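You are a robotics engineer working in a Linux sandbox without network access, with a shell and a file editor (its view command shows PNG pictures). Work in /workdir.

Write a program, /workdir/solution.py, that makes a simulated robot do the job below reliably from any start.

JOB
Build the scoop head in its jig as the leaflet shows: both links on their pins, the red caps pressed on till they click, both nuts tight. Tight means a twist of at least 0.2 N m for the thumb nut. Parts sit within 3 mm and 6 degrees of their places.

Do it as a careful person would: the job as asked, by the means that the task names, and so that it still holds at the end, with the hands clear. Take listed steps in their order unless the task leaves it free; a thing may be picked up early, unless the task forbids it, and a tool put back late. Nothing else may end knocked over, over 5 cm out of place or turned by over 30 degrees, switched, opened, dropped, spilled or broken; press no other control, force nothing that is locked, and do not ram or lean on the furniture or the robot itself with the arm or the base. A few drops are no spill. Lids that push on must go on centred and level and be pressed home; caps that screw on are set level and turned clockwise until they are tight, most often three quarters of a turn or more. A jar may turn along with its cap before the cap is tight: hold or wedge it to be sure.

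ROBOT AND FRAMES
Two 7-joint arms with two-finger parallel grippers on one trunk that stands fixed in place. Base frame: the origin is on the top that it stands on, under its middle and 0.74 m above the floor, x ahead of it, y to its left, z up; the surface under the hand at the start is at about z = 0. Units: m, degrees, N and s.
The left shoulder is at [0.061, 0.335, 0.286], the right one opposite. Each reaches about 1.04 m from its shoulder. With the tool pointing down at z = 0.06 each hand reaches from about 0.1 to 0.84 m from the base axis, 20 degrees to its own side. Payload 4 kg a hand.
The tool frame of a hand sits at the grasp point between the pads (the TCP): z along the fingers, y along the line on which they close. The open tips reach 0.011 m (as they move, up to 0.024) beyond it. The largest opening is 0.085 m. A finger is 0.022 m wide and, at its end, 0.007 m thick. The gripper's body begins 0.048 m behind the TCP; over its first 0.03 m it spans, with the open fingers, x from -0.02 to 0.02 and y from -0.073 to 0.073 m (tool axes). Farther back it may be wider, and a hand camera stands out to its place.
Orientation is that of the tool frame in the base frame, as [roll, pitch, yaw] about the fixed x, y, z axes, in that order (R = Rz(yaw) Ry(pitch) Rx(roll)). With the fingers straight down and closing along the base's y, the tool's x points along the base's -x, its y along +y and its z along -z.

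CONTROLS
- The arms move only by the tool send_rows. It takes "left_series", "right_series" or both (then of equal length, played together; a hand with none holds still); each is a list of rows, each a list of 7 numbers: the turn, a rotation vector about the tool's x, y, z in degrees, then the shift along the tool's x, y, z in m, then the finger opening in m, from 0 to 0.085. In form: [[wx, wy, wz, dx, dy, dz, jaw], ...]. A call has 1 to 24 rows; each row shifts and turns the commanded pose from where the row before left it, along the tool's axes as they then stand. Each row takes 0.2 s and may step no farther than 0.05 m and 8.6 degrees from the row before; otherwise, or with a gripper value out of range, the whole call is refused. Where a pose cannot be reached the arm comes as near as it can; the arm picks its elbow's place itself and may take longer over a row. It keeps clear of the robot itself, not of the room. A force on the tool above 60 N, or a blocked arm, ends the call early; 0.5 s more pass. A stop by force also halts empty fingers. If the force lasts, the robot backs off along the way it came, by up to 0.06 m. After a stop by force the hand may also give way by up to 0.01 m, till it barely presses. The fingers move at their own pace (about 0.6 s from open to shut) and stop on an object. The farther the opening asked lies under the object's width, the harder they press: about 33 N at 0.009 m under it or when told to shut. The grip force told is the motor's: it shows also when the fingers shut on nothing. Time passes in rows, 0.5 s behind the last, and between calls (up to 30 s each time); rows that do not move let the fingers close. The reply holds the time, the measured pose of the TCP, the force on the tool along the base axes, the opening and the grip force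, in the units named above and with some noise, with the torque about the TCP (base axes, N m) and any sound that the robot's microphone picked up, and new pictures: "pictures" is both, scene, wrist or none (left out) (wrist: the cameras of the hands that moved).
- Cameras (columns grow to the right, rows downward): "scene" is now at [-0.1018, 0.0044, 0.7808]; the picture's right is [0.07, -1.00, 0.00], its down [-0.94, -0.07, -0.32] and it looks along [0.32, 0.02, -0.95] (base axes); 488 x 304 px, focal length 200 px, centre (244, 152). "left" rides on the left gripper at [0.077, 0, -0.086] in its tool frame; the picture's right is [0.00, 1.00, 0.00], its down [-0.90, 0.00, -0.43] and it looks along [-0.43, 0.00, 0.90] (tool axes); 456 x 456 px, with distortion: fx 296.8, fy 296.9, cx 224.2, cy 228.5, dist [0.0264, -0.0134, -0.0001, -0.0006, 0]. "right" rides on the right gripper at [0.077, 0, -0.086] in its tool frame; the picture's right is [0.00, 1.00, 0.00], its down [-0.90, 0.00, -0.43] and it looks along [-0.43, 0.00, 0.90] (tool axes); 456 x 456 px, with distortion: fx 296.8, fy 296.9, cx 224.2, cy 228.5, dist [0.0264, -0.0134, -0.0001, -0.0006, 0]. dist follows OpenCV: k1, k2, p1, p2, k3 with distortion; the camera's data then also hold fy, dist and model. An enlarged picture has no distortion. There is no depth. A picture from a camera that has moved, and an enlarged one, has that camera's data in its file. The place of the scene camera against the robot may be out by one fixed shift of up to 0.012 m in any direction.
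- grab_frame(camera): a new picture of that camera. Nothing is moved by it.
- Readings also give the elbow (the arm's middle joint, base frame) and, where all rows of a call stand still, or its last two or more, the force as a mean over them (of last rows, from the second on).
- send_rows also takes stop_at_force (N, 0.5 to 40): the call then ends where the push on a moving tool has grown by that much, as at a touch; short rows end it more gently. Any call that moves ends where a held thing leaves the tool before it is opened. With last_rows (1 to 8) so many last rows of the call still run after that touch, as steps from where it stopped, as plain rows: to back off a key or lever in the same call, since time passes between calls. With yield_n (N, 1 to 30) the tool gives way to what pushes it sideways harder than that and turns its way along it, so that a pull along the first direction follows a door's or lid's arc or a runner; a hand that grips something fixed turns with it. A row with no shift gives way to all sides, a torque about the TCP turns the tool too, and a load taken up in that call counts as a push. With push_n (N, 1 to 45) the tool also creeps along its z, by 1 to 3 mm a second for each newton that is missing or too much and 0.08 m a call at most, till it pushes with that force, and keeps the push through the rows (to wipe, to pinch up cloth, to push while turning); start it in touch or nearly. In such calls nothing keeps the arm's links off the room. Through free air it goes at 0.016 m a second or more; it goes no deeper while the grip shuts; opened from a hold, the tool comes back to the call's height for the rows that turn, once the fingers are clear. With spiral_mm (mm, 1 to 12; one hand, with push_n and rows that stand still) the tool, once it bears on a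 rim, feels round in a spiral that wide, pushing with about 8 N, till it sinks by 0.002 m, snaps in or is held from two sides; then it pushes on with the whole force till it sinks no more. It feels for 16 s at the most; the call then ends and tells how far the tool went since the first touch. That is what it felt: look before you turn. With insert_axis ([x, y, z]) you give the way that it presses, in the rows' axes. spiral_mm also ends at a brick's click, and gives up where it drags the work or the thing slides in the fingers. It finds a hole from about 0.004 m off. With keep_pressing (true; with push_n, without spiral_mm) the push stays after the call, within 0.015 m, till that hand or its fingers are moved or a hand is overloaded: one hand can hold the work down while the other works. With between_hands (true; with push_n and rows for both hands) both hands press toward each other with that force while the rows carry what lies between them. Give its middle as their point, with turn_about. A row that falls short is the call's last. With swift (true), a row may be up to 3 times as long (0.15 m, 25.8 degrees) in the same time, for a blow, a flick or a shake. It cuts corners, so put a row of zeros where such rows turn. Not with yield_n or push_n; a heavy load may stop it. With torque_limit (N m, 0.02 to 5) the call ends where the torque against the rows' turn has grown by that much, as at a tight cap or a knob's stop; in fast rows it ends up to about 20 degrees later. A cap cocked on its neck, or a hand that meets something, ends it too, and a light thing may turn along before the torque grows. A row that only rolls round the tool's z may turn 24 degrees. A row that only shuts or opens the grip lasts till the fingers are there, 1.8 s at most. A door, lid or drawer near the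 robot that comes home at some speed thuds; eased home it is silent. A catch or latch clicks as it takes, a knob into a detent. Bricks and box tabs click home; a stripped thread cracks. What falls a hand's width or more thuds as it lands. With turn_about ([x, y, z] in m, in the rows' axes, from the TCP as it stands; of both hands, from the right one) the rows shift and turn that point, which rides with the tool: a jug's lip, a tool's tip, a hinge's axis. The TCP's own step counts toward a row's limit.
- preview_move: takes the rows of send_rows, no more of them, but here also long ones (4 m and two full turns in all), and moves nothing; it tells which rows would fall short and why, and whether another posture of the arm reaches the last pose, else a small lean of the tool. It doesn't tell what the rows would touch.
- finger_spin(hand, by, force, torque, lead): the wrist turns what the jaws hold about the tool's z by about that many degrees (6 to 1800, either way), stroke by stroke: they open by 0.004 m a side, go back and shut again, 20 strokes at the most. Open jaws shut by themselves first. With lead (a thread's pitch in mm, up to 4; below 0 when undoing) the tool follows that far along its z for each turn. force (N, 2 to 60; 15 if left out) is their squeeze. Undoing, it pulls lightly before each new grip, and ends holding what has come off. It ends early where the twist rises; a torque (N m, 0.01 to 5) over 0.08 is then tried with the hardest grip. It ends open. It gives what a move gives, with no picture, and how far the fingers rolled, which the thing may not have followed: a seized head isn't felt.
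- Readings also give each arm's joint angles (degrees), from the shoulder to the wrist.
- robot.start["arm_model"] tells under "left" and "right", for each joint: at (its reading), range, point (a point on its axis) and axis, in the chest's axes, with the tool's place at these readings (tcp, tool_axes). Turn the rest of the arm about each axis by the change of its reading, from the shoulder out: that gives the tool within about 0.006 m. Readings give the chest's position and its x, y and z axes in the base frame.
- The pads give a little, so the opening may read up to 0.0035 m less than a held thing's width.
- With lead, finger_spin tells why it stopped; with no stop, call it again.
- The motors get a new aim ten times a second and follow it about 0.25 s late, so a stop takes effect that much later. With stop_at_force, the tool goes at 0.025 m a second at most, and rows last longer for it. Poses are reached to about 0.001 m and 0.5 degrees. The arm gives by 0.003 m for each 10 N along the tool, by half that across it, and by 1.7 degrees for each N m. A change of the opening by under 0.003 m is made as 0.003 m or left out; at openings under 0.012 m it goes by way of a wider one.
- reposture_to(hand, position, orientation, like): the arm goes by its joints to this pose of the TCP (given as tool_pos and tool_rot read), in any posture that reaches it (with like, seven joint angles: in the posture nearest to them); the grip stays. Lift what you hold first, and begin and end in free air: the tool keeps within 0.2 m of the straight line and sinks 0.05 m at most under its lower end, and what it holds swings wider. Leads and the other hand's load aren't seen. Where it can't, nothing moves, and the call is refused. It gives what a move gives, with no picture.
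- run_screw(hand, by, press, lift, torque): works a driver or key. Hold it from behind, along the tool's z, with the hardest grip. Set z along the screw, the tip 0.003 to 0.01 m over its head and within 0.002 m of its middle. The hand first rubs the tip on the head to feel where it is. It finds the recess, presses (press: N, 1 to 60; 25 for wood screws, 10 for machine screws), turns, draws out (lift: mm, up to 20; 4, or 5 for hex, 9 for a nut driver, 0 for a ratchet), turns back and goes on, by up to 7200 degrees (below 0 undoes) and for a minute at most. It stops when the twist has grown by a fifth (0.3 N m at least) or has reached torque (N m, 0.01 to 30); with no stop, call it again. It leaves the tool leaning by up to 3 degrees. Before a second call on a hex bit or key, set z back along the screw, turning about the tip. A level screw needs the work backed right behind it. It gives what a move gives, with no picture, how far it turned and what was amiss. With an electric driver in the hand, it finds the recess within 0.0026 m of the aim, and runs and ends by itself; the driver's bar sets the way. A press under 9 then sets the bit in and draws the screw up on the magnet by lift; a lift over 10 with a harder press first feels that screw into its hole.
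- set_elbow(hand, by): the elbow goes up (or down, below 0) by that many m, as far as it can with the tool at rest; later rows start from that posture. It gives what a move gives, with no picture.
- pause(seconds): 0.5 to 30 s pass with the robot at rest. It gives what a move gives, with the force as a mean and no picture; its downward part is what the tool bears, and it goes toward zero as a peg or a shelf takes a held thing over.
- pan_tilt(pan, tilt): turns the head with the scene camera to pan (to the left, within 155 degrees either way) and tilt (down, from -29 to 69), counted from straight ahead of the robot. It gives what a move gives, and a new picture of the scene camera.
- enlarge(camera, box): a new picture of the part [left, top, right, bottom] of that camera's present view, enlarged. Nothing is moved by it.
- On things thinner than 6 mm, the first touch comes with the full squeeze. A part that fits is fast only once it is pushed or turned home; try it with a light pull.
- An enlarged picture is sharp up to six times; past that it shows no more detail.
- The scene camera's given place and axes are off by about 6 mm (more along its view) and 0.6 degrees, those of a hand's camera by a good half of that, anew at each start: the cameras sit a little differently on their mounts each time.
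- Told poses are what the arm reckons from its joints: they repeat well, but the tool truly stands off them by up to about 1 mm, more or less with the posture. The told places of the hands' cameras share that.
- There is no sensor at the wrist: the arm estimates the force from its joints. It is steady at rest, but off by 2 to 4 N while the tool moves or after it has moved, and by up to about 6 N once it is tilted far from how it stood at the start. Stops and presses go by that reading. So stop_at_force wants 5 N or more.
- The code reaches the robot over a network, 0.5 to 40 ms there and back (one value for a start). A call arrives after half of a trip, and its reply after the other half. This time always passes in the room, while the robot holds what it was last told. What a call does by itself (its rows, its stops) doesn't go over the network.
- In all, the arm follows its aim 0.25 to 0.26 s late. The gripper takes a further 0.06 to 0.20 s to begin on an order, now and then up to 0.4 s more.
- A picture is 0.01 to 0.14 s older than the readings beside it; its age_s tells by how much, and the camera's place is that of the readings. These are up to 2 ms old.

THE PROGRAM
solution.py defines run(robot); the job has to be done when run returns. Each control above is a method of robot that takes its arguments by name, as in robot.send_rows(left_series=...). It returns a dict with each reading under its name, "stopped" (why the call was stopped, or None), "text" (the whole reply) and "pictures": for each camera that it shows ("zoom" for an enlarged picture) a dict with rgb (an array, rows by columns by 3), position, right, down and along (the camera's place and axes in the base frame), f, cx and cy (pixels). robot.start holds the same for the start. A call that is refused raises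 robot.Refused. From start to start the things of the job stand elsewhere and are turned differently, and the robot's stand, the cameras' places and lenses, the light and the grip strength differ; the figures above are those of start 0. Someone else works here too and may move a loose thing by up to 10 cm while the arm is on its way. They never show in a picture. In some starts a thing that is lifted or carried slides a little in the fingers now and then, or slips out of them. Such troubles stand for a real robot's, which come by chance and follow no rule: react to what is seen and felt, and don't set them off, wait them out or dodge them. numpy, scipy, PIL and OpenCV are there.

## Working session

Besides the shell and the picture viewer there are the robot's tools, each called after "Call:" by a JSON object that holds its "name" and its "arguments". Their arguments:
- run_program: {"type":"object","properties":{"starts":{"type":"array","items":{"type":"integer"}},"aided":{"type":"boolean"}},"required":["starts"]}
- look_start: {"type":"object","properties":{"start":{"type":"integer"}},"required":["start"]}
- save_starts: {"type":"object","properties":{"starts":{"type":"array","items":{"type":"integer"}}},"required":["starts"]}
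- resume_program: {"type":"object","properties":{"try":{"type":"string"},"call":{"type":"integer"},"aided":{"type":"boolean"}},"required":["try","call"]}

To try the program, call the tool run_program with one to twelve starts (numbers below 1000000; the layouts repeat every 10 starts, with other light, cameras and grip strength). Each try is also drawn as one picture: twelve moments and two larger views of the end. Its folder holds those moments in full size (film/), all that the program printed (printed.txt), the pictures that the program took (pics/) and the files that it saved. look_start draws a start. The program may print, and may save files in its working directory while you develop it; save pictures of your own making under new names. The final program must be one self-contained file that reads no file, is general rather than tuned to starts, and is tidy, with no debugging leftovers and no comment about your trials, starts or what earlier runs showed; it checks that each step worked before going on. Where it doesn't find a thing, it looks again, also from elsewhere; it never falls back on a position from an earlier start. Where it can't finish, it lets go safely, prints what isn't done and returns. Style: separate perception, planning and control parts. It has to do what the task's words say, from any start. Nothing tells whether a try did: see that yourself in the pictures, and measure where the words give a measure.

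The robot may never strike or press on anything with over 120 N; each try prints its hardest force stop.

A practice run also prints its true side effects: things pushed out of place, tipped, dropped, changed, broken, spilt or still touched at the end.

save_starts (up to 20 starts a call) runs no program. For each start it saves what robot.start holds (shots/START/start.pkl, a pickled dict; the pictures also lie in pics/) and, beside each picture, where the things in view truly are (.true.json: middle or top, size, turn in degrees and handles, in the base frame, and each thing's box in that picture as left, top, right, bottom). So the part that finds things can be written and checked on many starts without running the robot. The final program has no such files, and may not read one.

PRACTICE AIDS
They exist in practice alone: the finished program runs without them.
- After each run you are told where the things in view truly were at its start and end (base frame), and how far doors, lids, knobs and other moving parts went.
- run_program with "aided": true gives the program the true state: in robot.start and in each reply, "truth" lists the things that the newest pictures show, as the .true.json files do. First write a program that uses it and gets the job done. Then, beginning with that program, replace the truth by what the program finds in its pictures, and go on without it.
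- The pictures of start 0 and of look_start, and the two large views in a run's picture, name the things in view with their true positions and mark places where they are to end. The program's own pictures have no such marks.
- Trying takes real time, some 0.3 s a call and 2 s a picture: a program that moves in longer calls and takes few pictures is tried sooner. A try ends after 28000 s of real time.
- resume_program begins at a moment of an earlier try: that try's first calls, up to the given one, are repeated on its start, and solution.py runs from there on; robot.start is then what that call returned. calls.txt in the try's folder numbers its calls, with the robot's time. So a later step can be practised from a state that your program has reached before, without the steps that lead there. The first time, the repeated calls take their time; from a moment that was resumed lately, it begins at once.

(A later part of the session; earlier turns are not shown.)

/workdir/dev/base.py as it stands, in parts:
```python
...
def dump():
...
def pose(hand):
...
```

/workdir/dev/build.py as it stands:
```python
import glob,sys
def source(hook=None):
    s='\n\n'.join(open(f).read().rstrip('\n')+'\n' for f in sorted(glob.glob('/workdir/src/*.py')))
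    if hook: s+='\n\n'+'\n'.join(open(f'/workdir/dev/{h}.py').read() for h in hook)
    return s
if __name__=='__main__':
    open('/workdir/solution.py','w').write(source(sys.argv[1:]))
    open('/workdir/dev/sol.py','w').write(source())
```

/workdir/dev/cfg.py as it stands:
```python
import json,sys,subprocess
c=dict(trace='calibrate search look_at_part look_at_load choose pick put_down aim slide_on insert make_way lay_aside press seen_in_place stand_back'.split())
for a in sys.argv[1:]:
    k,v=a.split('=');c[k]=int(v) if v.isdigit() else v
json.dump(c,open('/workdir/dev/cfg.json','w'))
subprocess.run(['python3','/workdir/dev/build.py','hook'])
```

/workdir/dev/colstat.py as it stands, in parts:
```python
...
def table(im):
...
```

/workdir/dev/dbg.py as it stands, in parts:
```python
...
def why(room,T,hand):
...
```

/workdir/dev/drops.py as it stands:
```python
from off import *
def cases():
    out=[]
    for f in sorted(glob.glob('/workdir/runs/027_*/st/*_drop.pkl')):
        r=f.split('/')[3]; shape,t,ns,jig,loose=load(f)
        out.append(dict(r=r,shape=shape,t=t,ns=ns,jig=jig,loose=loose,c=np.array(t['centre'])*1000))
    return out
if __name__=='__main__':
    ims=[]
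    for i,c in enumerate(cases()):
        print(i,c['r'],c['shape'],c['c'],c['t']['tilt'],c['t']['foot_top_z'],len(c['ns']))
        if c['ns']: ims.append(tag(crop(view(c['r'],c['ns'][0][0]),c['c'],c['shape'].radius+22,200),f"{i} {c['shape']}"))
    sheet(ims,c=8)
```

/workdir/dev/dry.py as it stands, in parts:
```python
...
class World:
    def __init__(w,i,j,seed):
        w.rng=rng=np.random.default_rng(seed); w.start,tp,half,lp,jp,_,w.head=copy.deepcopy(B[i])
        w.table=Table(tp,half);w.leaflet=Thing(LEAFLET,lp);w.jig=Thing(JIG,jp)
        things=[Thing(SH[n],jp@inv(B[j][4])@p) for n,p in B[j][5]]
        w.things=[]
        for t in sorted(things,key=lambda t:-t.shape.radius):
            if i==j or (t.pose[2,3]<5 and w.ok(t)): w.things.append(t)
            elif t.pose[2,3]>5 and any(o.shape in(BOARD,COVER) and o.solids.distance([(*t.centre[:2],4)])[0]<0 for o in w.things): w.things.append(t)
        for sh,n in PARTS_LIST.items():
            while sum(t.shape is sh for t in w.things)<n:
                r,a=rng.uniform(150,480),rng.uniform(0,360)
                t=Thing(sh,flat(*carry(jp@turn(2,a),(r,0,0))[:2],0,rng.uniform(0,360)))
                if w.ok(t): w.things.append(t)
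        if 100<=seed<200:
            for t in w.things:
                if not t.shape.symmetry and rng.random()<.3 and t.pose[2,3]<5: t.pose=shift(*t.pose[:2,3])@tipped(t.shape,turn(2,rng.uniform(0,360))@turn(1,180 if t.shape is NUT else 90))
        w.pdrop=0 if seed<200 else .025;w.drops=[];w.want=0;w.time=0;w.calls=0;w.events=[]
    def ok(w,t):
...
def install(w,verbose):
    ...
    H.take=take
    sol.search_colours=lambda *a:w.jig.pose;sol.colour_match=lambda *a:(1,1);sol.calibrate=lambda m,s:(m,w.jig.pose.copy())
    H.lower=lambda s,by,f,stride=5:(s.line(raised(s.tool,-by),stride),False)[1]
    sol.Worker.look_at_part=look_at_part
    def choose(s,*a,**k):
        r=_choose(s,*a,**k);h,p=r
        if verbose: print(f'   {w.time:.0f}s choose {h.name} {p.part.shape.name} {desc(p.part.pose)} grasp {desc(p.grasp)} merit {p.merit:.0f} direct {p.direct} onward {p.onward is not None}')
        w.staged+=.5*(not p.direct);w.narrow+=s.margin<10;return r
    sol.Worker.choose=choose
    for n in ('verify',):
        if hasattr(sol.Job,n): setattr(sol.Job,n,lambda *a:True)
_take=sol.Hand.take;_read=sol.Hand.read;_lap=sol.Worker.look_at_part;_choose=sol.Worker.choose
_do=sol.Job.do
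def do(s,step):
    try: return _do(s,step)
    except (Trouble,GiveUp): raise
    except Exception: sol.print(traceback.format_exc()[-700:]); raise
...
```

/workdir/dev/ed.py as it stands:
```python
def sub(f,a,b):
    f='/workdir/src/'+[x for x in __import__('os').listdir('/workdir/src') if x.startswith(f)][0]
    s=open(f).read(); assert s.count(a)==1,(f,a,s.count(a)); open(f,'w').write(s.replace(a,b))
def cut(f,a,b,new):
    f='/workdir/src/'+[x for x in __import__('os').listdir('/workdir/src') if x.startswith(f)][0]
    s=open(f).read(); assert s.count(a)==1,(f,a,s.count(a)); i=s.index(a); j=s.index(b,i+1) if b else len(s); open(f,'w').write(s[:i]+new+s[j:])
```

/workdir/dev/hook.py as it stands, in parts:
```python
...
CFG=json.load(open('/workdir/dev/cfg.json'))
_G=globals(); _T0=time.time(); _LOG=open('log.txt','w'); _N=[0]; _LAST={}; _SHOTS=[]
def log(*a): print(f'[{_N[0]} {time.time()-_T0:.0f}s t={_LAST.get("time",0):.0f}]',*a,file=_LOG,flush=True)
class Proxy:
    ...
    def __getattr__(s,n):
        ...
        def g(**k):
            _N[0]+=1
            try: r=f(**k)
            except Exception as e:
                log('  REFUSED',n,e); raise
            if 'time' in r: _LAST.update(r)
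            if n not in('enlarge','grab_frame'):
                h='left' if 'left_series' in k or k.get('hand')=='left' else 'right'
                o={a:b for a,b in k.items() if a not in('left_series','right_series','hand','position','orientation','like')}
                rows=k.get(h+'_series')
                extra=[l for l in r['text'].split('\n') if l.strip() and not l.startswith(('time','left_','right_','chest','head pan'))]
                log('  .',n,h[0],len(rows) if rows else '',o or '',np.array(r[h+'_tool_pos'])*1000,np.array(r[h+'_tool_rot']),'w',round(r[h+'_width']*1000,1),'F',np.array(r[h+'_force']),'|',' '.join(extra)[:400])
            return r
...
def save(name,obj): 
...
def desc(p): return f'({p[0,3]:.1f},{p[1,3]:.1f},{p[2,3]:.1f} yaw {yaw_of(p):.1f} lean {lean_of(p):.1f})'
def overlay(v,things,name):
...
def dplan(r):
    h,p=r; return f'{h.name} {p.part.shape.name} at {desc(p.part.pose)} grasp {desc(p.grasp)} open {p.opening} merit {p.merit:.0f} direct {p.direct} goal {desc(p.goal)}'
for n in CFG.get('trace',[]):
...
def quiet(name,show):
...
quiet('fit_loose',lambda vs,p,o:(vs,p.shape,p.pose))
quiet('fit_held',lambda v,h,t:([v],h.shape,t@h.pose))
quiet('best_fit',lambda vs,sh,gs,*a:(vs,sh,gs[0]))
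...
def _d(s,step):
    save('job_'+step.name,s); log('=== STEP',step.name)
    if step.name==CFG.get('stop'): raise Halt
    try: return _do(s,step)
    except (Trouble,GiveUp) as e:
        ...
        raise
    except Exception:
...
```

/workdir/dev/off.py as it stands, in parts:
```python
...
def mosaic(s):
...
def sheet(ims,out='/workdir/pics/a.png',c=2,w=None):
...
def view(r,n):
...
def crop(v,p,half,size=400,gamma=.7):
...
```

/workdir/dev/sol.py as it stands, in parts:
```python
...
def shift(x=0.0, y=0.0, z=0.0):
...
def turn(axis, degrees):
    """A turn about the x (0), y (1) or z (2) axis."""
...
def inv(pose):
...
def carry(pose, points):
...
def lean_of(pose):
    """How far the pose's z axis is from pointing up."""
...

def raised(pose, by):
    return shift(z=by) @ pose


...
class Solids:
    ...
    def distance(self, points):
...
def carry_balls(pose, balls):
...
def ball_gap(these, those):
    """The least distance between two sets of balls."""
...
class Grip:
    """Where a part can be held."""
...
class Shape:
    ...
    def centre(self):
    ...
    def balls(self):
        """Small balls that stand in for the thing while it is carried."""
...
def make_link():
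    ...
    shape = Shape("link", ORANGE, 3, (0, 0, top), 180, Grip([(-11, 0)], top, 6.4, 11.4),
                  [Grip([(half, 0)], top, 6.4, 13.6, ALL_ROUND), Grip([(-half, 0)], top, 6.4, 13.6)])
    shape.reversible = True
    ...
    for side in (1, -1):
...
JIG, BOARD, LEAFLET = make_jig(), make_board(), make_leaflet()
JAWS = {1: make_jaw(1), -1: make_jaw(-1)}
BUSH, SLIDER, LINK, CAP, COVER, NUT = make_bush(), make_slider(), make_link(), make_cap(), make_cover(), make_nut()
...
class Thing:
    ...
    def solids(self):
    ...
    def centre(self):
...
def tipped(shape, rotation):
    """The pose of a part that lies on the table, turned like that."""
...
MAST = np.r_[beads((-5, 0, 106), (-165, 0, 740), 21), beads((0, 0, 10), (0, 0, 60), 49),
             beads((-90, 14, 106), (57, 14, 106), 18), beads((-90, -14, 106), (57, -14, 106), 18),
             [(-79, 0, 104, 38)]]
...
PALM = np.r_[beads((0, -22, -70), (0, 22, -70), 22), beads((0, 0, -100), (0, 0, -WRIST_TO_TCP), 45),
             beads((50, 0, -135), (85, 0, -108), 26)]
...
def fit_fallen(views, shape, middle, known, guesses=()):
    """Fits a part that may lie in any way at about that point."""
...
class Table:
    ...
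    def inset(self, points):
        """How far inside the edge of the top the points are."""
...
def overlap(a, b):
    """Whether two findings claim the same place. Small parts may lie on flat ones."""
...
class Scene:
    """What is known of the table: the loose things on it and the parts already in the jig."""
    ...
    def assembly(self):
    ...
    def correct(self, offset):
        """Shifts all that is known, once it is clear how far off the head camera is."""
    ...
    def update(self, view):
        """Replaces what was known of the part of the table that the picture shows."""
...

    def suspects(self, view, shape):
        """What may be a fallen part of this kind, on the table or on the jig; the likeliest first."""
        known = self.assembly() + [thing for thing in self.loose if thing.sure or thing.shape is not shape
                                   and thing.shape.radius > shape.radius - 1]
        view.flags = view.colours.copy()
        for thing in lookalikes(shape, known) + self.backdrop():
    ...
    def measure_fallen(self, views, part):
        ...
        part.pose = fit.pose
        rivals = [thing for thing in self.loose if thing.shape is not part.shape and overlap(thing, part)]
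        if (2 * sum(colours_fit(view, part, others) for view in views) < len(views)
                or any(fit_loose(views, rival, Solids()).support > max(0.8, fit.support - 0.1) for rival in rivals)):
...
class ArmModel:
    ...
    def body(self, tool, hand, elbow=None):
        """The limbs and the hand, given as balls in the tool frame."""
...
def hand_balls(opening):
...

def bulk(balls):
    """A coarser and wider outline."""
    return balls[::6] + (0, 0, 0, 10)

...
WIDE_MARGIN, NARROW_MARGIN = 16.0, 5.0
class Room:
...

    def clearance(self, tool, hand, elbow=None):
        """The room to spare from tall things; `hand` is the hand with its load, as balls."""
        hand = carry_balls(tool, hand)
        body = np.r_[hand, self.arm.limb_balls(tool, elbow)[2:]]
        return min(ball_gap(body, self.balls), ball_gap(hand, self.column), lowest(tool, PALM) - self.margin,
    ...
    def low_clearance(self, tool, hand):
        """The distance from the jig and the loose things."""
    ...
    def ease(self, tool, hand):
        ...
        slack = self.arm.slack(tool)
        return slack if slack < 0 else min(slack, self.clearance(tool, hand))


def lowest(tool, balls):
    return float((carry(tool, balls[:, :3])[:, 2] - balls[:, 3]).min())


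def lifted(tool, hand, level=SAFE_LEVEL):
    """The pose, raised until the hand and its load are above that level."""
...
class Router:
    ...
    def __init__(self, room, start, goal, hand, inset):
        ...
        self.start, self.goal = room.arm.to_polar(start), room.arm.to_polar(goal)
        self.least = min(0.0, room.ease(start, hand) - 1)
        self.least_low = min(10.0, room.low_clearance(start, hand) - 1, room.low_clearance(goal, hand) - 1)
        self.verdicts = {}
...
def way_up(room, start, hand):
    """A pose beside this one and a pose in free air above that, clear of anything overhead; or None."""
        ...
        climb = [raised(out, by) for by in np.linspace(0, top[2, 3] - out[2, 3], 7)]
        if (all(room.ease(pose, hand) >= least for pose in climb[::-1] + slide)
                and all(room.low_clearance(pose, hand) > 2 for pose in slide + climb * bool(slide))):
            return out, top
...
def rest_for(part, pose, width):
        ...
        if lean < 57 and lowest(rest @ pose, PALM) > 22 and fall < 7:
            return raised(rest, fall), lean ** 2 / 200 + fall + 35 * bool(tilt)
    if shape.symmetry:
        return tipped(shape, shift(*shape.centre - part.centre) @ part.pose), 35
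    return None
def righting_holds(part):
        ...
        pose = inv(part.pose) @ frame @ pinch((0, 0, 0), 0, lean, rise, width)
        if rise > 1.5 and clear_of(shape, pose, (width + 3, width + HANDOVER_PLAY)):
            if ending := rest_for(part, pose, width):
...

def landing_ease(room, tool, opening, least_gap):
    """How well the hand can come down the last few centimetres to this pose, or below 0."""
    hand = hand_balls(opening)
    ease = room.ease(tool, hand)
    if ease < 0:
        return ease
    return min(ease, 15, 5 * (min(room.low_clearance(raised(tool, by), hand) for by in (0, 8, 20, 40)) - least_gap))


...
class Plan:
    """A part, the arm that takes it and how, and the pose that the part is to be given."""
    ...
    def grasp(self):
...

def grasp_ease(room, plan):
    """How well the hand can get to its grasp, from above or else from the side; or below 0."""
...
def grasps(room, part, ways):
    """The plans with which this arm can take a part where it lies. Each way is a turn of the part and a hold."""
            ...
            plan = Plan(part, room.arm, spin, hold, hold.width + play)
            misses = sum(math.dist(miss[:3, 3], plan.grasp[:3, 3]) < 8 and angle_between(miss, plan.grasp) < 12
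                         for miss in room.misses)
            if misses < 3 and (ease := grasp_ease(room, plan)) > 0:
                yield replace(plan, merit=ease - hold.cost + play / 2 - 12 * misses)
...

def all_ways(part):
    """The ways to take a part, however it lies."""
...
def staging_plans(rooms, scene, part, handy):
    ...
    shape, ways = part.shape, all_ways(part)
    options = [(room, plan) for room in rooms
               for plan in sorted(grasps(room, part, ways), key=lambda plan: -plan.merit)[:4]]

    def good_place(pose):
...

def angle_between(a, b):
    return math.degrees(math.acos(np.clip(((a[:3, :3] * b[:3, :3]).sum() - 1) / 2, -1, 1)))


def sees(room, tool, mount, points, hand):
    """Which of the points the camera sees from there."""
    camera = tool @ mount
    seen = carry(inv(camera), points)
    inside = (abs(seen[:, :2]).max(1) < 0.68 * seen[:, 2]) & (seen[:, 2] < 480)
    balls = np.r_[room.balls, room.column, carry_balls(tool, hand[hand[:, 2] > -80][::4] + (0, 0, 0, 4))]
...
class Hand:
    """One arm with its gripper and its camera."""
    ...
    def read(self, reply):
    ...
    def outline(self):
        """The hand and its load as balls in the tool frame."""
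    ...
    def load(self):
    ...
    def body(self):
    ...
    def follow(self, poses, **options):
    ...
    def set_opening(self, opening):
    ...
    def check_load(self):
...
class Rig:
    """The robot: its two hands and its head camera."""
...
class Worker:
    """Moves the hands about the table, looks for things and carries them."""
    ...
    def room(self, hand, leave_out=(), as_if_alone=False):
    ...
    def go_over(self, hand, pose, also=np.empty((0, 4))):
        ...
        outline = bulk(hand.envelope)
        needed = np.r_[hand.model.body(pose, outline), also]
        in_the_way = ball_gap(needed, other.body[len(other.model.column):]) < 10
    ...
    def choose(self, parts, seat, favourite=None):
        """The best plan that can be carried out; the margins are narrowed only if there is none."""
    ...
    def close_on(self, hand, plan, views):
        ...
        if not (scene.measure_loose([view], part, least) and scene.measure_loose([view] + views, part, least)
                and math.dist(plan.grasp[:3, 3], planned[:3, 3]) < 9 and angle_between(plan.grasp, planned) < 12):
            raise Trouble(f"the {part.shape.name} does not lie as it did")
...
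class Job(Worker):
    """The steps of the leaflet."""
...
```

```bash
cd /workdir/dev; cat > _e.py <<'EOF'
from ed import *
sub('20','''Grip([(-half, 0)], top, 6.4, 13.6)])''','''Grip([(half, 0), (-half, 0)], top, 6.4, 13.6)])''')
sub('50','''fall + 35 * bool(tilt)''','''fall + 60 * bool(tilt)''')
sub('50','''@ part.pose), 35''','''@ part.pose), 60''')
sub('50','''    options = [(room, plan) for room in rooms
               for plan in sorted(grasps(room, part, ways), key=lambda plan: -plan.merit)[:4]]
''','''    options = [(room, plan) for room in rooms for plan in itertools.islice(varied(grasps(room, part, ways)), 4)]
''')
sub('50','''def all_ways(part):''','''def varied(plans):
    """The plans by merit, without those whose grasp is much like that of a better one."""
    kept = []
    for plan in sorted(plans, key=lambda plan: -plan.merit):
        if not any(much_alike(plan.grasp, grasp) for grasp in kept):
            kept.append(plan.grasp)
            yield plan


def all_ways(part):''')
sub('50','''            misses = sum(math.dist(miss[:3, 3], plan.grasp[:3, 3]) < 8 and angle_between(miss, plan.grasp) < 12
                         for miss in room.misses)
''','''            misses = sum(much_alike(miss, plan.grasp) for miss in room.misses)
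''')
cut('50','''def angle_between(a, b):''','''def sees(''','')
sub('10','''def raised(pose, by):''','''def angle_between(a, b):
    return math.degrees(math.acos(np.clip(((a[:3, :3] * b[:3, :3]).sum() - 1) / 2, -1, 1)))


def much_alike(a, b):
    return math.dist(a[:3, 3], b[:3, 3]) < 9 and angle_between(a, b) < 12


def raised(pose, by):''')
sub('70','''                and math.dist(plan.grasp[:3, 3], planned[:3, 3]) < 9 and angle_between(plan.grasp, planned) < 12):''','''                and much_alike(plan.grasp, planned)):''')
s=open('dry.py').read()
s=s.replace("    sol.Worker.choose=choose\n","""    sol.Worker.choose=choose
    def examine(s,h,p):
        try: return _ex(s,h,p)
        except Trouble as e:
            if verbose: print('   examine',h.name,p.shape.name,p.centre,e)
            raise
    sol.Worker.examine=examine
""").replace("_do=sol.Job.do","_ex=sol.Worker.examine;_do=sol.Job.do")
open('dry.py','w').write(s)
EOF
python3 _e.py; python3 build.py; python3 dry.py 4 4 200 | tail -8 | cut -c1-200; cat > _t.py <<'EOF'
from off import *
for sh in (CAP,BUSH,NUT):
  for tilt in (90,180,148):
    p=Thing(sh,tipped(sh,turn(1,tilt)))
    t=time.time();W=all_ways(p)
    up=sorted([h for s,h in W if lean_of(h.rest)<1],key=lambda h:h.cost)
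    print(sh,tilt,len(W),len(up),[round(h.cost) for h in up[:8]],round(time.time()-t,1))
EOF
python3 _t.py
```

```text
   45s choose left right jaw (114.0,101.4,-0.3 yaw -97.8 lean 0.1) grasp (114.5,104.4,52.6 yaw -97.8 lean 179.9) merit 19 direct True onward False
   DROP right jaw@207,-286,0/90
>> right jaw: the right jaw slipped out
   examine right right jaw [ 207.2 -285.6   22.4] the right jaw is not where it seemed to be
   examine right right jaw [ 207.2 -285.6   22.4] the right jaw is not where it seemed to be
   examine right right jaw [ 207.2 -285.6   22.4] the right jaw is not where it seemed to be
>> Stopped: the right jaw is nowhere to be seen. Not done: right jaw, front bush, back bush, slider, left link, right link, left cap, right cap, cover, front nut, back nut.
4 4 200 FAIL sim 243 cpu 14 staged 0.0 narrow 0 ho 0 right jaw@207,-286,0/90   Stopped: the right jaw is nowhere to be seen. 
cap 90 120 15 [28, 28, 28, 29, 29, 29, 32, 32] 0.0
cap 180 96 0 [] 0.2
cap 148 142 0 [] 0.1
bush 90 252 50 [25, 25, 25, 25, 26, 26, 27, 27] 0.1
bush 180 828 684 [0, 0, 0, 0, 0, 0, 0, 0] 0.3
bush 148 882 486 [3, 3, 3, 3, 3, 3, 4, 4] 0.2
nut 90 129 22 [23, 23, 23, 24, 25, 25, 28, 28] 0.0
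nut 180 432 0 [] 0.2
nut 148 291 0 [] 0.1
```

```bash
cd /workdir/dev; cat > _e.py <<'EOF'
from ed import *
sub('30','''        rivals = [thing for thing in self.loose if thing.shape is not part.shape and overlap(thing, part)]
''','''        rivals = [thing for thing in self.no_smaller(part.shape) if overlap(thing, part)]
''')
sub('30','''        known = self.assembly() + [thing for thing in self.loose if thing.sure or thing.shape is not shape
                                   and thing.shape.radius > shape.radius - 1]
''','''        known = self.assembly() + [thing for thing in self.loose if thing.sure or thing in self.no_smaller(shape)]
''')
sub('30','''    def suspects(self, view, shape):''','''    def no_smaller(self, shape):
        """The loose things of other kinds that are large enough to be mistaken for this one."""
        return [thing for thing in self.loose if thing.shape is not shape and thing.shape.radius > shape.radius - 1]

    def suspects(self, view, shape):''')
EOF
python3 _e.py; python3 build.py; timeout 570 python3 dry.py same 200 > o.txt; cut -c1-430 o.txt
```

```text
0 0 200 OK  sim 367 cpu 5 staged 0.0 narrow 0 ho 0   
2 2 200 OK  sim 594 cpu 31 staged 4.0 narrow 0 ho 0 nut@302,79,0/180 ['slider: no way was found for the right arm']  
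1 1 200 OK  sim 780 cpu 39 staged 6.0 narrow 0 ho 1 slider@362,-288,0/180 cap@45,-193,0/148   
4 4 200 OK  sim 708 cpu 38 staged 6.0 narrow 0 ho 2 right jaw@207,-286,0/90 link@209,-275,0/90   
5 5 200 OK  sim 681 cpu 34 staged 6.5 narrow 0 ho 1 left jaw@85,-584,0/90 bush@328,-135,0/0   
3 3 200 OK  sim 755 cpu 77 staged 7.0 narrow 2 ho 1 right jaw@436,-220,0/180 cap@350,-18,16/180 cap@311,117,0/180 ['slider: no way was found for the right arm']  
6 6 200 OK  sim 402 cpu 14 staged 1.0 narrow 0 ho 0   
8 8 200 OK  sim 417 cpu 17 staged 3.0 narrow 0 ho 0   
7 7 200 OK  sim 747 cpu 41 staged 7.0 narrow 0 ho 2 left jaw@82,-578,0/90 link@115,145,0/90   
9 9 200 OK  sim 452 cpu 15 staged 3.0 narrow 0 ho 0 link@356,123,0/0   
10 of 10
```

```bash
cd /workdir/dev; sed -i 's/w.pdrop=0 if seed<200 else .025/w.pdrop=0 if seed<200 else .025 if seed==200 else .06/' dry.py; timeout 570 python3 dry.py same 201 > o.txt; cut -c1-430 o.txt
```

```text
1 1 201 FAIL sim 403 cpu 29 staged 3.0 narrow 0 ho 0 bush@109,-18,0/90 bush@176,307,0/0 bush@-2,63,0/0 ['back bush: no way was found to take the bush']  Stopped: the back bush could not be put in. 
0 0 201 OK  sim 711 cpu 35 staged 4.0 narrow 0 ho 0 bush@140,127,0/0 bush@348,109,0/0 cap@73,102,0/180   
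3 3 201 OK  sim 548 cpu 24 staged 3.0 narrow 0 ho 0 nut@342,-185,0/0 nut@148,90,0/0   
2 2 201 OK  sim 773 cpu 36 staged 4.0 narrow 0 ho 0 left jaw@52,219,0/180 left jaw@-2,209,0/0 left jaw@10,204,0/90 ['slider: no way was found for the right arm']  
4 4 201 OK  sim 568 cpu 29 staged 4.0 narrow 0 ho 0 bush@32,192,0/90 bush@80,259,0/0 bush@307,173,0/0   
5 5 201 OK  sim 615 cpu 34 staged 5.0 narrow 0 ho 0 bush@202,30,0/0 bush@327,-349,0/90 bush@322,-326,0/0   
7 7 201 OK  sim 727 cpu 36 staged 4.0 narrow 0 ho 1 left jaw@60,-205,0/0 bush@335,-179,0/0 slider@187,30,0/90   
6 6 201 OK  sim 747 cpu 65 staged 5.5 narrow 0 ho 0 bush@120,-270,0/0 bush@141,-244,0/90 bush@111,-160,0/90 ['back bush: no way was found for the left arm']  
8 8 201 OK  sim 629 cpu 35 staged 5.0 narrow 0 ho 1 left jaw@125,-41,0/180 bush@308,-237,0/90 bush@341,-221,0/0  ['collision left (377.5,-9.0,77.9 yaw -0.0 lean 180.0) -7', 'collision left (377.5,-9.0,60.9 yaw -0.0 lean 180.0) -15'] 
9 9 201 OK  sim 703 cpu 39 staged 5.5 narrow 0 ho 0 bush@147,377,0/0 bush@59,58,0/90 bush@135,166,0/0   
9 of 10
```

```bash
cd /workdir/dev; cat > _e.py <<'EOF'
from ed import *
sub('40','''def bulk(balls):
    """A coarser and wider outline."""
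    return balls[::6] + (0, 0, 0, 10)''','''def bulk(hand):
    """A coarser and wider outline of a hand."""
    return np.r_[hand[::7], PALM] + (0, 0, 0, 8)''')
sub('70','''        needed = np.r_[hand.model.body(pose, outline), also]''','''        needed = np.r_[hand.model.body(pose, outline), hand.model.body(goal, outline), also]''')
EOF
python3 _e.py; python3 build.py; cat t_drop.py; cat > t_take.py <<'EOF'
import os; os.environ['OMP_NUM_THREADS']='1'; os.environ['OPENBLAS_NUM_THREADS']='1'
from drops import *
import types
C=cases()
def pose_of(i):
    f=f'/workdir/dev/cache_{i}.pkl'
    c=C[i]; sh={1:JAWS[1],8:JAWS[-1]}.get(i,c['shape'])
    if not os.path.exists(f):
        known=[Thing(JIG,c['jig'])]+[Thing(s,p) for s,p in c['loose'] if math.dist(Thing(s,p).centre,c['c'])>40 and s is not BOARD]
        fit=fit_fallen([view(c['r'],n) for w,n in c['ns'][:3]],sh,c['c'],known); pickle.dump(fit.pose,open(f,'wb'))
    return Thing(sh,pickle.load(open(f,'rb')),True)
def setup(i):
    c=C[i];part=pose_of(i)
    st,ov=mosaic(int(c['r'][-2:])); sc=Scene(ov); sc.update(ov); sc.correct((Thing(JIG,c['jig']).centre-sc.jig.centre)*(1,1,0)); sc.jig=Thing(JIG,c['jig'])
    sc.loose=[Thing(s,p) for s,p in c['loose'] if math.dist(Thing(s,p).centre,c['c'])>25 or s is not part.shape]+[part]
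    job=Job.__new__(Job);job.rig=Rig(types.SimpleNamespace(start=st));job.scene=sc;job.margin=16
    return job,part
def one(i):
    c=C[i]
    if not c['ns']: return
    job,part=setup(i);sc=job.scene;t=time.process_time()
    P=carry(part.pose,part.shape.corners);B=np.c_[P,0*P[:,0]]
    near=f"mast {ball_gap(B,MAST):.0f} leaf {sc.leaflet.solids.distance(P).min():.0f} col {min(ball_gap(B,h.model.column) for h in job.rig.hands):.0f} jig {sc.jig.solids.distance(P).min():.0f} edge {sc.table.inset(P).min():.0f}"
    try:
        h,p=job.choose([part],None); r=f'{h.name} m{job.margin:.0f} merit {p.merit:.0f} lean {180-lean_of(p.grasp):.0f} w {p.hold.width} ho {p.onward is not None} rest {lean_of(p.hold.rest):.0f}'
    except Trouble: r='NONE'
    print(i,part.shape,part.centre.round(),f'lean {lean_of(part.pose):.0f}',near,'->',r,f'{time.process_time()-t:.0f}s',flush=True)
if __name__=='__main__':
    from multiprocessing import Pool
    with Pool(2) as p: p.map(one,[int(a) for a in sys.argv[1:]] or range(len(C)),1)
EOF
timeout 560 python3 t_take.py | sort -n
```

```text
import os; os.environ['OMP_NUM_THREADS']='1'; os.environ['OPENBLAS_NUM_THREADS']='1'
from drops import *
C=cases(); NV=int(os.environ.get('NV',3))
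def one(i):
    c=C[i]; sh=c['shape']
    if not c['ns']: return None
    sh={1:JAWS[1],8:JAWS[-1]}.get(i,sh)
    rng=np.random.default_rng(i)
    views=[view(c['r'],n) for w,n in c['ns'][:NV]]
    mid=c['c']+rng.normal(0,4,3)
    jig=Thing(JIG,c['jig'])
    t=time.process_time()
    f=fit_fallen(views,sh,mid,[jig])
    if not f: print(i,sh,'none'); return None
    th=Thing(sh,f.pose)
    tilt=c['t']['tilt']; tilt=min(tilt,180-tilt) if sh.reversible else tilt
    bad=abs(lean_of(f.pose)-tilt)>6 or abs(th.centre-c['c']).max()>3
    print(i,sh,f'sup {f.support:.2f} lean {lean_of(f.pose):.0f} true {tilt} err',th.centre-c['c'],f'low {carry(f.pose,sh.corners)[:,2].min():.1f}',f't {time.process_time()-t:.1f}','BAD'*int(bad),flush=True)
    v=views[0]; v2=View(draw(v,[th],label=False),v.pose,v.focal,v.centre,v.table,v.robot_balls)
    return tag(crop(v2,c['c'],sh.radius+10,260,1),i)
if __name__=='__main__':
    from multiprocessing import Pool
    L=[int(a) for a in sys.argv[1:]] or range(len(C))
    with Pool(2) as p: ims=p.map(one,L,1)
    sheet([i for i in ims if i is not None],c=6)
0 left jaw [88. 62. 24.] lean 90 mast 8 leaf 283 col 186 jig 16 edge 143 -> right m16 merit -42 lean 15 w 39.6 ho True rest 90 2s
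1 left jaw [87. 62. 22.] lean 90 mast 8 leaf 283 col 185 jig 17 edge 142 -> right m16 merit -42 lean 15 w 39.6 ho True rest 90 2s
2 slider [386. 101.   6.] lean 176 mast 280 leaf 20 col 290 jig 32 edge 261 -> right m16 merit -41 lean 15 w 26.2 ho True rest 176 2s
3 link [198.  37.  25.] lean 1 mast 120 leaf 206 col 240 jig 1 edge 263 -> right m16 merit 11 lean 1 w 11.4 ho False rest 0 1s
5 cover [311.  97.  10.] lean 22 mast 230 leaf 111 col 231 jig -1 edge 376 -> NONE 0s
6 bush [202. 363.   9.] lean 1 mast 361 leaf 249 col 93 jig 117 edge 290 -> right m16 merit 16 lean 1 w 12.0 ho False rest 0 2s
7 nut [228. -81.   9.] lean 178 mast 177 leaf 181 col 240 jig 39 edge 317 -> right m16 merit -64 lean 35 w 26.5 ho False rest 90 3s
8 right jaw [ 268. -201.   29.] lean 1 mast 222 leaf 275 col 167 jig 32 edge 163 -> left m16 merit 18 lean 1 w 18.0 ho False rest 0 1s
9 right jaw [ 414. -282.   23.] lean 90 mast 385 leaf 340 col 258 jig 100 edge 50 -> right m16 merit -42 lean 15 w 39.6 ho True rest 90 2s
10 link [ 276. -192.    6.] lean 90 mast 269 leaf 271 col 167 jig 25 edge 169 -> left m16 merit -43 lean 0 w 8.0 ho True rest 90 2s
11 nut [662.  51.   9.] lean 2 mast 582 leaf 74 col 604 jig 120 edge 307 -> left m16 merit 21 lean 2 w 26.5 ho False rest 0 2s
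12 cap [ 457. -273.    7.] lean 90 mast 459 leaf 361 col 346 jig 127 edge 110 -> right m16 merit -8 lean 35 w 14.0 ho False rest 0 2s
13 bush [411.  88.   6.] lean 90 mast 347 leaf 41 col 370 jig 85 edge 299 -> left m16 merit -44 lean 15 w 12.0 ho False rest 90 3s
14 left jaw [   4. -113.   29.] lean 0 mast 31 leaf 344 col 122 jig 126 edge 59 -> left m16 merit 1 lean 0 w 45.0 ho False rest 0 1s
15 right jaw [113. -15.  29.] lean 2 mast 24 leaf 265 col 225 jig 26 edge 167 -> left m16 merit 10 lean 15 w 18.0 ho False rest 0 1s
16 slider [  45. -239.   17.] lean 90 mast 180 leaf 270 col 40 jig 55 edge 81 -> right m16 merit -56 lean 45 w 9.0 ho True rest 90 1s
17 link [ 315. -161.   14.] lean 14 mast 254 leaf 63 col 226 jig 2 edge 359 -> left m16 merit 12 lean 15 w 13.6 ho False rest 0 1s
18 nut [-20. -75.   9.] lean 5 mast 16 leaf 391 col 207 jig 169 edge 64 -> left m16 merit 6 lean 16 w 26.5 ho False rest 0 1s
19 cover [ 222. -315.   25.] lean 2 mast 261 leaf 160 col 105 jig -1 edge 295 -> left m16 merit 17 lean 2 w 45.8 ho False rest 0 1s
20 cap [187.  54.   7.] lean 88 mast 138 leaf 230 col 247 jig 107 edge 276 -> left m16 merit -7 lean 35 w 14.0 ho False rest 0 2s
21 bush [ 415. -183.    9.] lean 0 mast 382 leaf 3 col 331 jig 116 edge 295 -> NONE 0s
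22 left jaw [ 723. -264.   22.] lean 89 mast 657 leaf 28 col 596 jig 186 edge 183 -> right m16 merit -41 lean 1 w 39.6 ho True rest 89 1s
23 right jaw [ 395. -144.   30.] lean 0 mast 296 leaf 73 col 301 jig 10 edge 354 -> right m16 merit 18 lean 0 w 18.0 ho False rest 0 1s
24 slider [-40. -94.  10.] lean 0 mast 17 leaf 304 col 184 jig 122 edge 91 -> right m16 merit -14 lean 25 w 26.2 ho False rest 0 1s
25 link [ 383. -180.   40.] lean 64 mast 343 leaf 113 col 300 jig 2 edge 373 -> left m16 merit -3 lean 46 w 13.6 ho False rest 0 2s
26 nut [354. -12.  14.] lean 90 mast 279 leaf 10 col 373 jig 86 edge 301 -> left m5 merit -14 lean 45 w 26.5 ho False rest 0 2s
27 cap [188. -37.   7.] lean 1 mast 136 leaf 135 col 265 jig 44 edge 343 -> left m16 merit 21 lean 1 w 14.0 ho False rest 0 2s
28 bush [198. -12.   8.] lean 0 mast 144 leaf 121 col 294 jig 56 edge 369 -> right m16 merit 17 lean 0 w 12.0 ho False rest 0 2s
29 nut [ 176. -487.    8.] lean 1 mast 456 leaf 439 col 135 jig 218 edge 11 -> right m16 merit 8 lean 26 w 26.5 ho False rest 0 1s
30 left jaw [ 401. -156.   23.] lean 90 mast 306 leaf 21 col 287 jig 56 edge 250 -> left m16 merit -42 lean 15 w 39.6 ho True rest 90 1s
31 right jaw [380. -73.  20.] lean 153 mast 294 leaf 36 col 318 jig 53 edge 266 -> right m16 merit -52 lean 31 w 45.0 ho True rest 153 1s
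32 slider [394.  62.  10.] lean 1 mast 299 leaf 58 col 350 jig 66 edge 267 -> right m16 merit 21 lean 1 w 26.2 ho False rest 0 1s
33 link [ 229. -162.   25.] lean 0 mast 183 leaf 180 col 178 jig 0 edge 288 -> right m16 merit 4 lean 15 w 11.4 ho False rest 0 1s
34 nut [257.  35.  29.] lean 50 mast 185 leaf 178 col 295 jig -1 edge 340 -> right m16 merit -13 lean 33 w 26.5 ho False rest 0 2s
35 cover [352. -53.   9.] lean 4 mast 259 leaf 66 col 297 jig 27 edge 316 -> right m16 merit 19 lean 4 w 45.8 ho False rest 0 1s
36 cap [408. -33.   7.] lean 90 mast 340 leaf 41 col 401 jig 109 edge 285 -> right m16 merit -12 lean 55 w 14.0 ho False rest 0 2s
37 bush [127.  12.  10.] lean 0 mast 73 leaf 287 col 272 jig 28 edge 218 -> left m16 merit 12 lean 15 w 12.0 ho False rest 0 1s
```

```bash
cd /workdir/dev; cat > _e.py <<'EOF'
from ed import *
sub('50','''    def clearance(self, tool, hand, elbow=None):
        """The room to spare from tall things; `hand` is the hand with its load, as balls."""
        hand = carry_balls(tool, hand)
''','''    def clearance(self, tool, hand, elbow=None):
        """The room to spare from tall things; `hand` is the hand with its load, as balls."""
        hand = carry_balls(tool, hand)
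''')
sub('50','''        return slack if slack < 0 else min(slack, self.clearance(tool, hand))
''','''        return slack if slack < 0 else min(slack, self.clearance(tool, hand))

    def groping_ease(self, tool, hand):
        """The same for a hand that feels its way: at a pinch, its fingertips may brush against things."""
        allowance = (self.margin == NARROW_MARGIN) * (NARROW_MARGIN + 4)
        return self.ease(tool, hand - np.outer(hand[:, 2] > -15, (0, 0, 0, allowance)))
''')
sub('50','''    least = min(0.0, room.ease(start, hand) - 1)
    for aside''','''    least = min(0.0, room.groping_ease(start, hand) - 1)
    for aside''')
sub('50','''        if (all(room.ease(pose, hand) >= least for pose in climb[::-1] + slide)
''','''        if (room.ease(top, hand) > 0 and all(room.groping_ease(pose, hand) >= least for pose in climb + slide)
''')
sub('50','''def landing_ease(room, tool, opening, least_gap):
    """How well the hand can come down the last few centimetres to this pose, or below 0."""
    hand = hand_balls(opening)
    ease = room.ease(tool, hand)
    if ease < 0:
        return ease
    return min(ease, 15, 5 * (min(room.low_clearance(raised(tool, by), hand) for by in (0, 8, 20, 40)) - least_gap))
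''','''def landing_ease(room, tool, opening, least_gap):
    """How well the hand can come down the last few centimetres to this pose, or below 0."""
    hand = hand_balls(opening)
    ease = room.groping_ease(tool, hand)
    if ease < 0:
        return ease
    return min(ease, 15, 5 * (min(room.low_clearance(raised(tool, by), hand) for by in (0, 8, 20, 40)) - least_gap))
''')
cut('50','''def grasp_ease(room, plan):''','''def varied(''','''def merit_of(room, plan):
    """How good a grasp is, or None if the hand gets to it neither from above nor from the side."""
    hand, grasp = hand_balls(plan.opening), plan.grasp
    misses = sum(much_alike(miss, grasp) for miss in room.misses)
    ease = landing_ease(room, grasp, plan.opening, 1.0)
    if ease <= 0 or misses > 2:
        return None
    overhead = room.ease(lifted(grasp, hand), hand)
    if overhead <= 0 and (room.groping_ease(plan.hover, hand) <= 0 or not way_up(room, plan.hover, hand)):
        return None
    return (min(ease, max(overhead, 0)) + 3 * min(room.ease(grasp, hand), 0) + (plan.opening - plan.hold.width) / 2
            - plan.hold.cost - 12 * misses)


def grasps(room, part, ways):
    """The plans with which this arm can take a part where it lies. Each way is a turn of the part and a hold."""
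    for spin, hold in ways:
        for play in (12, 6):
            plan = Plan(part, room.arm, spin, hold, hold.width + play)
            if (merit := merit_of(room, plan)) is not None:
                yield replace(plan, merit=merit)
                break


''')
sub('50','''        if rise > 1.5 and clear_of''','''        if rise > (-1 if shape.symmetry else 1.5) and clear_of''')
s=open('hook.py').read()
s=s.replace("quiet('fit_held'","""quiet('fit_fallen',lambda vs,sh,m,*a:(vs[::-1],sh,shift(*m)))
_sus=Scene.suspects
def _s(s,v,sh):
    _QUIET[0]+=1; t=time.time(); r=_sus(s,v,sh); _QUIET[0]-=1
    log('  suspects',v.n,round(time.time()-t,1),'s',[f'{t.centre.round()} {lean_of(t.pose):.0f}' for t in r]); overlay(v,r,'suspects'); return r
Scene.suspects=_s
_fly=Hand.fly; _RNG=np.random.default_rng(); _DROP={}
def _fl(s,route,room):
    if s.held and route and CFG.get('drop') and _LAST.get('step') not in _DROP:
        _DROP[_LAST['step']]=d=(_RNG.random()*100<CFG['drop']) if not CFG.get('only') else any(x in _LAST['step'] for x in CFG['only'].split(','))
        if d:
            P=[p for leg in route for p in leg]; k=int(_RNG.integers(len(P)))+1
            for i in range(0,k,14): s.follow(P[i:min(k,i+14)])
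            log('=== INJECT DROP',s.held.shape.name,desc(s.tool))
            s.set_opening(min(85,s.hold.width+14)); s.set_opening(0); s.check_load()
    return _fly(s,route,room)
Hand.fly=_fl
quiet('fit_held'""")
s=s.replace("save('job_'+step.name,s); log('=== STEP',step.name)","save('job_'+step.name,s); log('=== STEP',step.name); _LAST['step']=step.name")
s=s.replace("            if 'time' in r: _LAST.update(r)\n","""            if 'time' in r: _LAST.update(r)
            for t in r.get('truth') or []:
                key=t.get('name'); c=np.array(t.get('centre',(0,0,0)))*1000; old=_TRUE.get(key)
                if old is None or math.dist(old[0],c)>4 or abs(old[1]-t.get('tilt',0))>8:
                    _TRUE[key]=(c,t.get('tilt',0))
                    if c[2]<90: log('  TRUE',key,c.round(1),'tilt',t.get('tilt'))
""").replace("_SHOTS=[]","_SHOTS=[]; _TRUE={}")
s=s.replace("direct {p.direct} goal","direct {p.direct} onward {p.onward is not None} rest {lean_of(p.hold.rest):.0f} goal")
open('hook.py','w').write(s)
s=open('cfg.py').read().replace("look_at_part","look_at_part examine hand_over"); open('cfg.py','w').write(s)
EOF
python3 _e.py; python3 build.py; python3 t_take.py 5 21 26 13 16; cat x1.py | head -40; python3 - <<'EOF'
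from drops import *
print(cases()[2]['t'])
EOF
```

```text
5 cover [311.  97.  10.] lean 22 mast 230 leaf 111 col 231 jig -1 edge 376 -> NONE 0s
21 bush [ 415. -183.    9.] lean 0 mast 382 leaf 3 col 331 jig 116 edge 295 -> left m5 merit -6 lean 15 w 12.0 ho False rest 0 2s
26 nut [354. -12.  14.] lean 90 mast 279 leaf 10 col 373 jig 86 edge 301 -> left m5 merit -5 lean 45 w 26.5 ho False rest 0 2s
16 slider [  45. -239.   17.] lean 90 mast 180 leaf 270 col 40 jig 55 edge 81 -> right m16 merit -56 lean 45 w 9.0 ho True rest 90 1s
13 bush [411.  88.   6.] lean 90 mast 347 leaf 41 col 370 jig 85 edge 299 -> left m16 merit -44 lean 15 w 12.0 ho False rest 90 3s
import random
rng=np.random.default_rng(int(abs(robot.start['left_tool_pos'][0])*1e4))
NAMES={'left jaw':'scoop jaw','right jaw':'scoop jaw','slider':'slider','link':'link','cover':'cover plate','bush':'bush','cap':'pin cap','nut':'thumb nut'}
def truth_near(hand,shape,p):
    out=[]
    for cam in (hand.name,'scene'):
        r=robot.grab_frame(camera=cam)
        tr=r['truth']
        if isinstance(tr,dict): tr=[t for k in tr.values() if isinstance(k,list) for t in k]
        out+=[t for t in tr if t['name']==NAMES[shape.name]]
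    return min(out,key=lambda t:math.dist(np.array(t['centre'][:2])*1000,p[:2]),default=None)
job.search(JIG)
for shape,onjig in CFG['list'] if 0 else [(JAWS[1],0),(JAWS[-1],rng.random()<.5),(SLIDER,rng.random()<.5),(LINK,rng.random()<.5),(NUT,1),(COVER,rng.random()<.5),(CAP,1),(BUSH,1),(NUT,0)]:
    try:
        log('=== STEP drop',shape.name,onjig)
        hand,plan=job.fetch(shape,shift(-40,0,80))
        load=hand.load
        place=(job.scene.jig.pose@shift(rng.uniform(-130,60),rng.uniform(-30,30)))[:3,3] if onjig else next(itertools.islice((q for q in free_poses(job.scene,load,job.scene.jig.centre+(0,0,0)) if job.scene.table.inset(q[:3,3])>150),int(rng.integers(1,20)),None),shift(300,0))[:3,3]
        for _ in range(30):
            att=turn(2,rng.uniform(0,360))@turn(1,rng.uniform(-60,60))@turn(0,rng.uniform(-60,60))@DOWN
            goal=shift(*place[:2],130)@att
            goal=lifted(goal,hand.outline,125)
            if job.room(hand,as_if_alone=True).ease(goal,hand.outline)>5:
                try: job.go_over(hand,goal); break
                except Trouble as e:
                    if not hand.held: break
        p=hand.tool[:3,3].copy()
        hand.set_opening(70); hand.held=None; job.rig.call('pause',seconds=1.5)
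        th=Thing(shape,shift(*p[:2]))
        job.look(hand,th,hand.tool,300)
        t=truth_near(hand,shape,p); log('truth',t)
        if t is None: continue
        c=np.array(t['centre'])*1000
        th=Thing(shape,shift(*c-shape.centre)); ns=[]; att=hand.tool
        for side in (0,70,-70,140):
            try:
                w=job.look(hand,th,turn(2,side)@att); v=hand.picture(c,shape.radius+14); ns.append((w.n,v.n))
            except Trouble: pass
        save('drop',(shape,t,ns,job.scene.jig.pose,[(x.shape,x.pose) for x in job.scene.loose]))
        job.scene.decoys.append(th)
{'name': 'slider', 'centre': [0.387, 0.101, 0.005], 'size': [0.038, 0.12, 0.018], 'yaw': -106.0, 'tilt': 176, 'foot_top_z': [-0.008, 0.019]}
```

```bash
cd /workdir/dev; python3 - <<'EOF'
s=open('hook.py').read()
a=s.index("            for t in r.get('truth')"); b=s.index("            if n not in('enlarge'")
s=s[:a]+"""            tr=r.get('truth') or []
            if isinstance(tr,dict): tr=[t for k in tr.values() if isinstance(k,list) for t in k]
            for t in tr:
                if 'centre' not in t: continue
                c=np.array(t['centre'])*1000; old=_TRUE.setdefault(t['name'],[])
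                if c[2]<90 and not any(math.dist(o[0],c)<4 and abs(o[1]-t.get('tilt',0))<8 for o in old):
                    old.append((c,t.get('tilt',0))); log('  TRUE',t['name'],c.round(1),'tilt',t.get('tilt'))
"""+s[b:]
open('hook.py','w').write(s)
EOF
cat > _t.py <<'EOF'
from t_take import *
from dbg import why
job,part=setup(5)
W=all_ways(part);print(len(W),part.pose.round(2),inv(job.scene.jig.pose)@part.pose)
room=job.room(job.rig.hands[0],[part],True)
for s,h in W[:60:4]:
    T=part.pose@s@h.pose; print(h.width,round(h.cost),desc(T),why(room,T,hand_balls(h.width+6)))
c=C[5];sheet([crop(view(c['r'],n),c['c'],100,400) for w,n in c['ns'][:2]])
EOF
python3 _t.py | cut -c1-200
```

```text
0 [[ -0.    0.9   0.4 308.8]
 [ -1.   -0.    0.   30.9]
 [  0.   -0.4   0.9   7.1]
 [  0.    0.    0.    1. ]] [[ 1.   0.  -0.  43.6]
 [ 0.   0.9  0.4 82.3]
 [ 0.  -0.4  0.9  7.1]
 [ 0.   0.   0.   1. ]]
```

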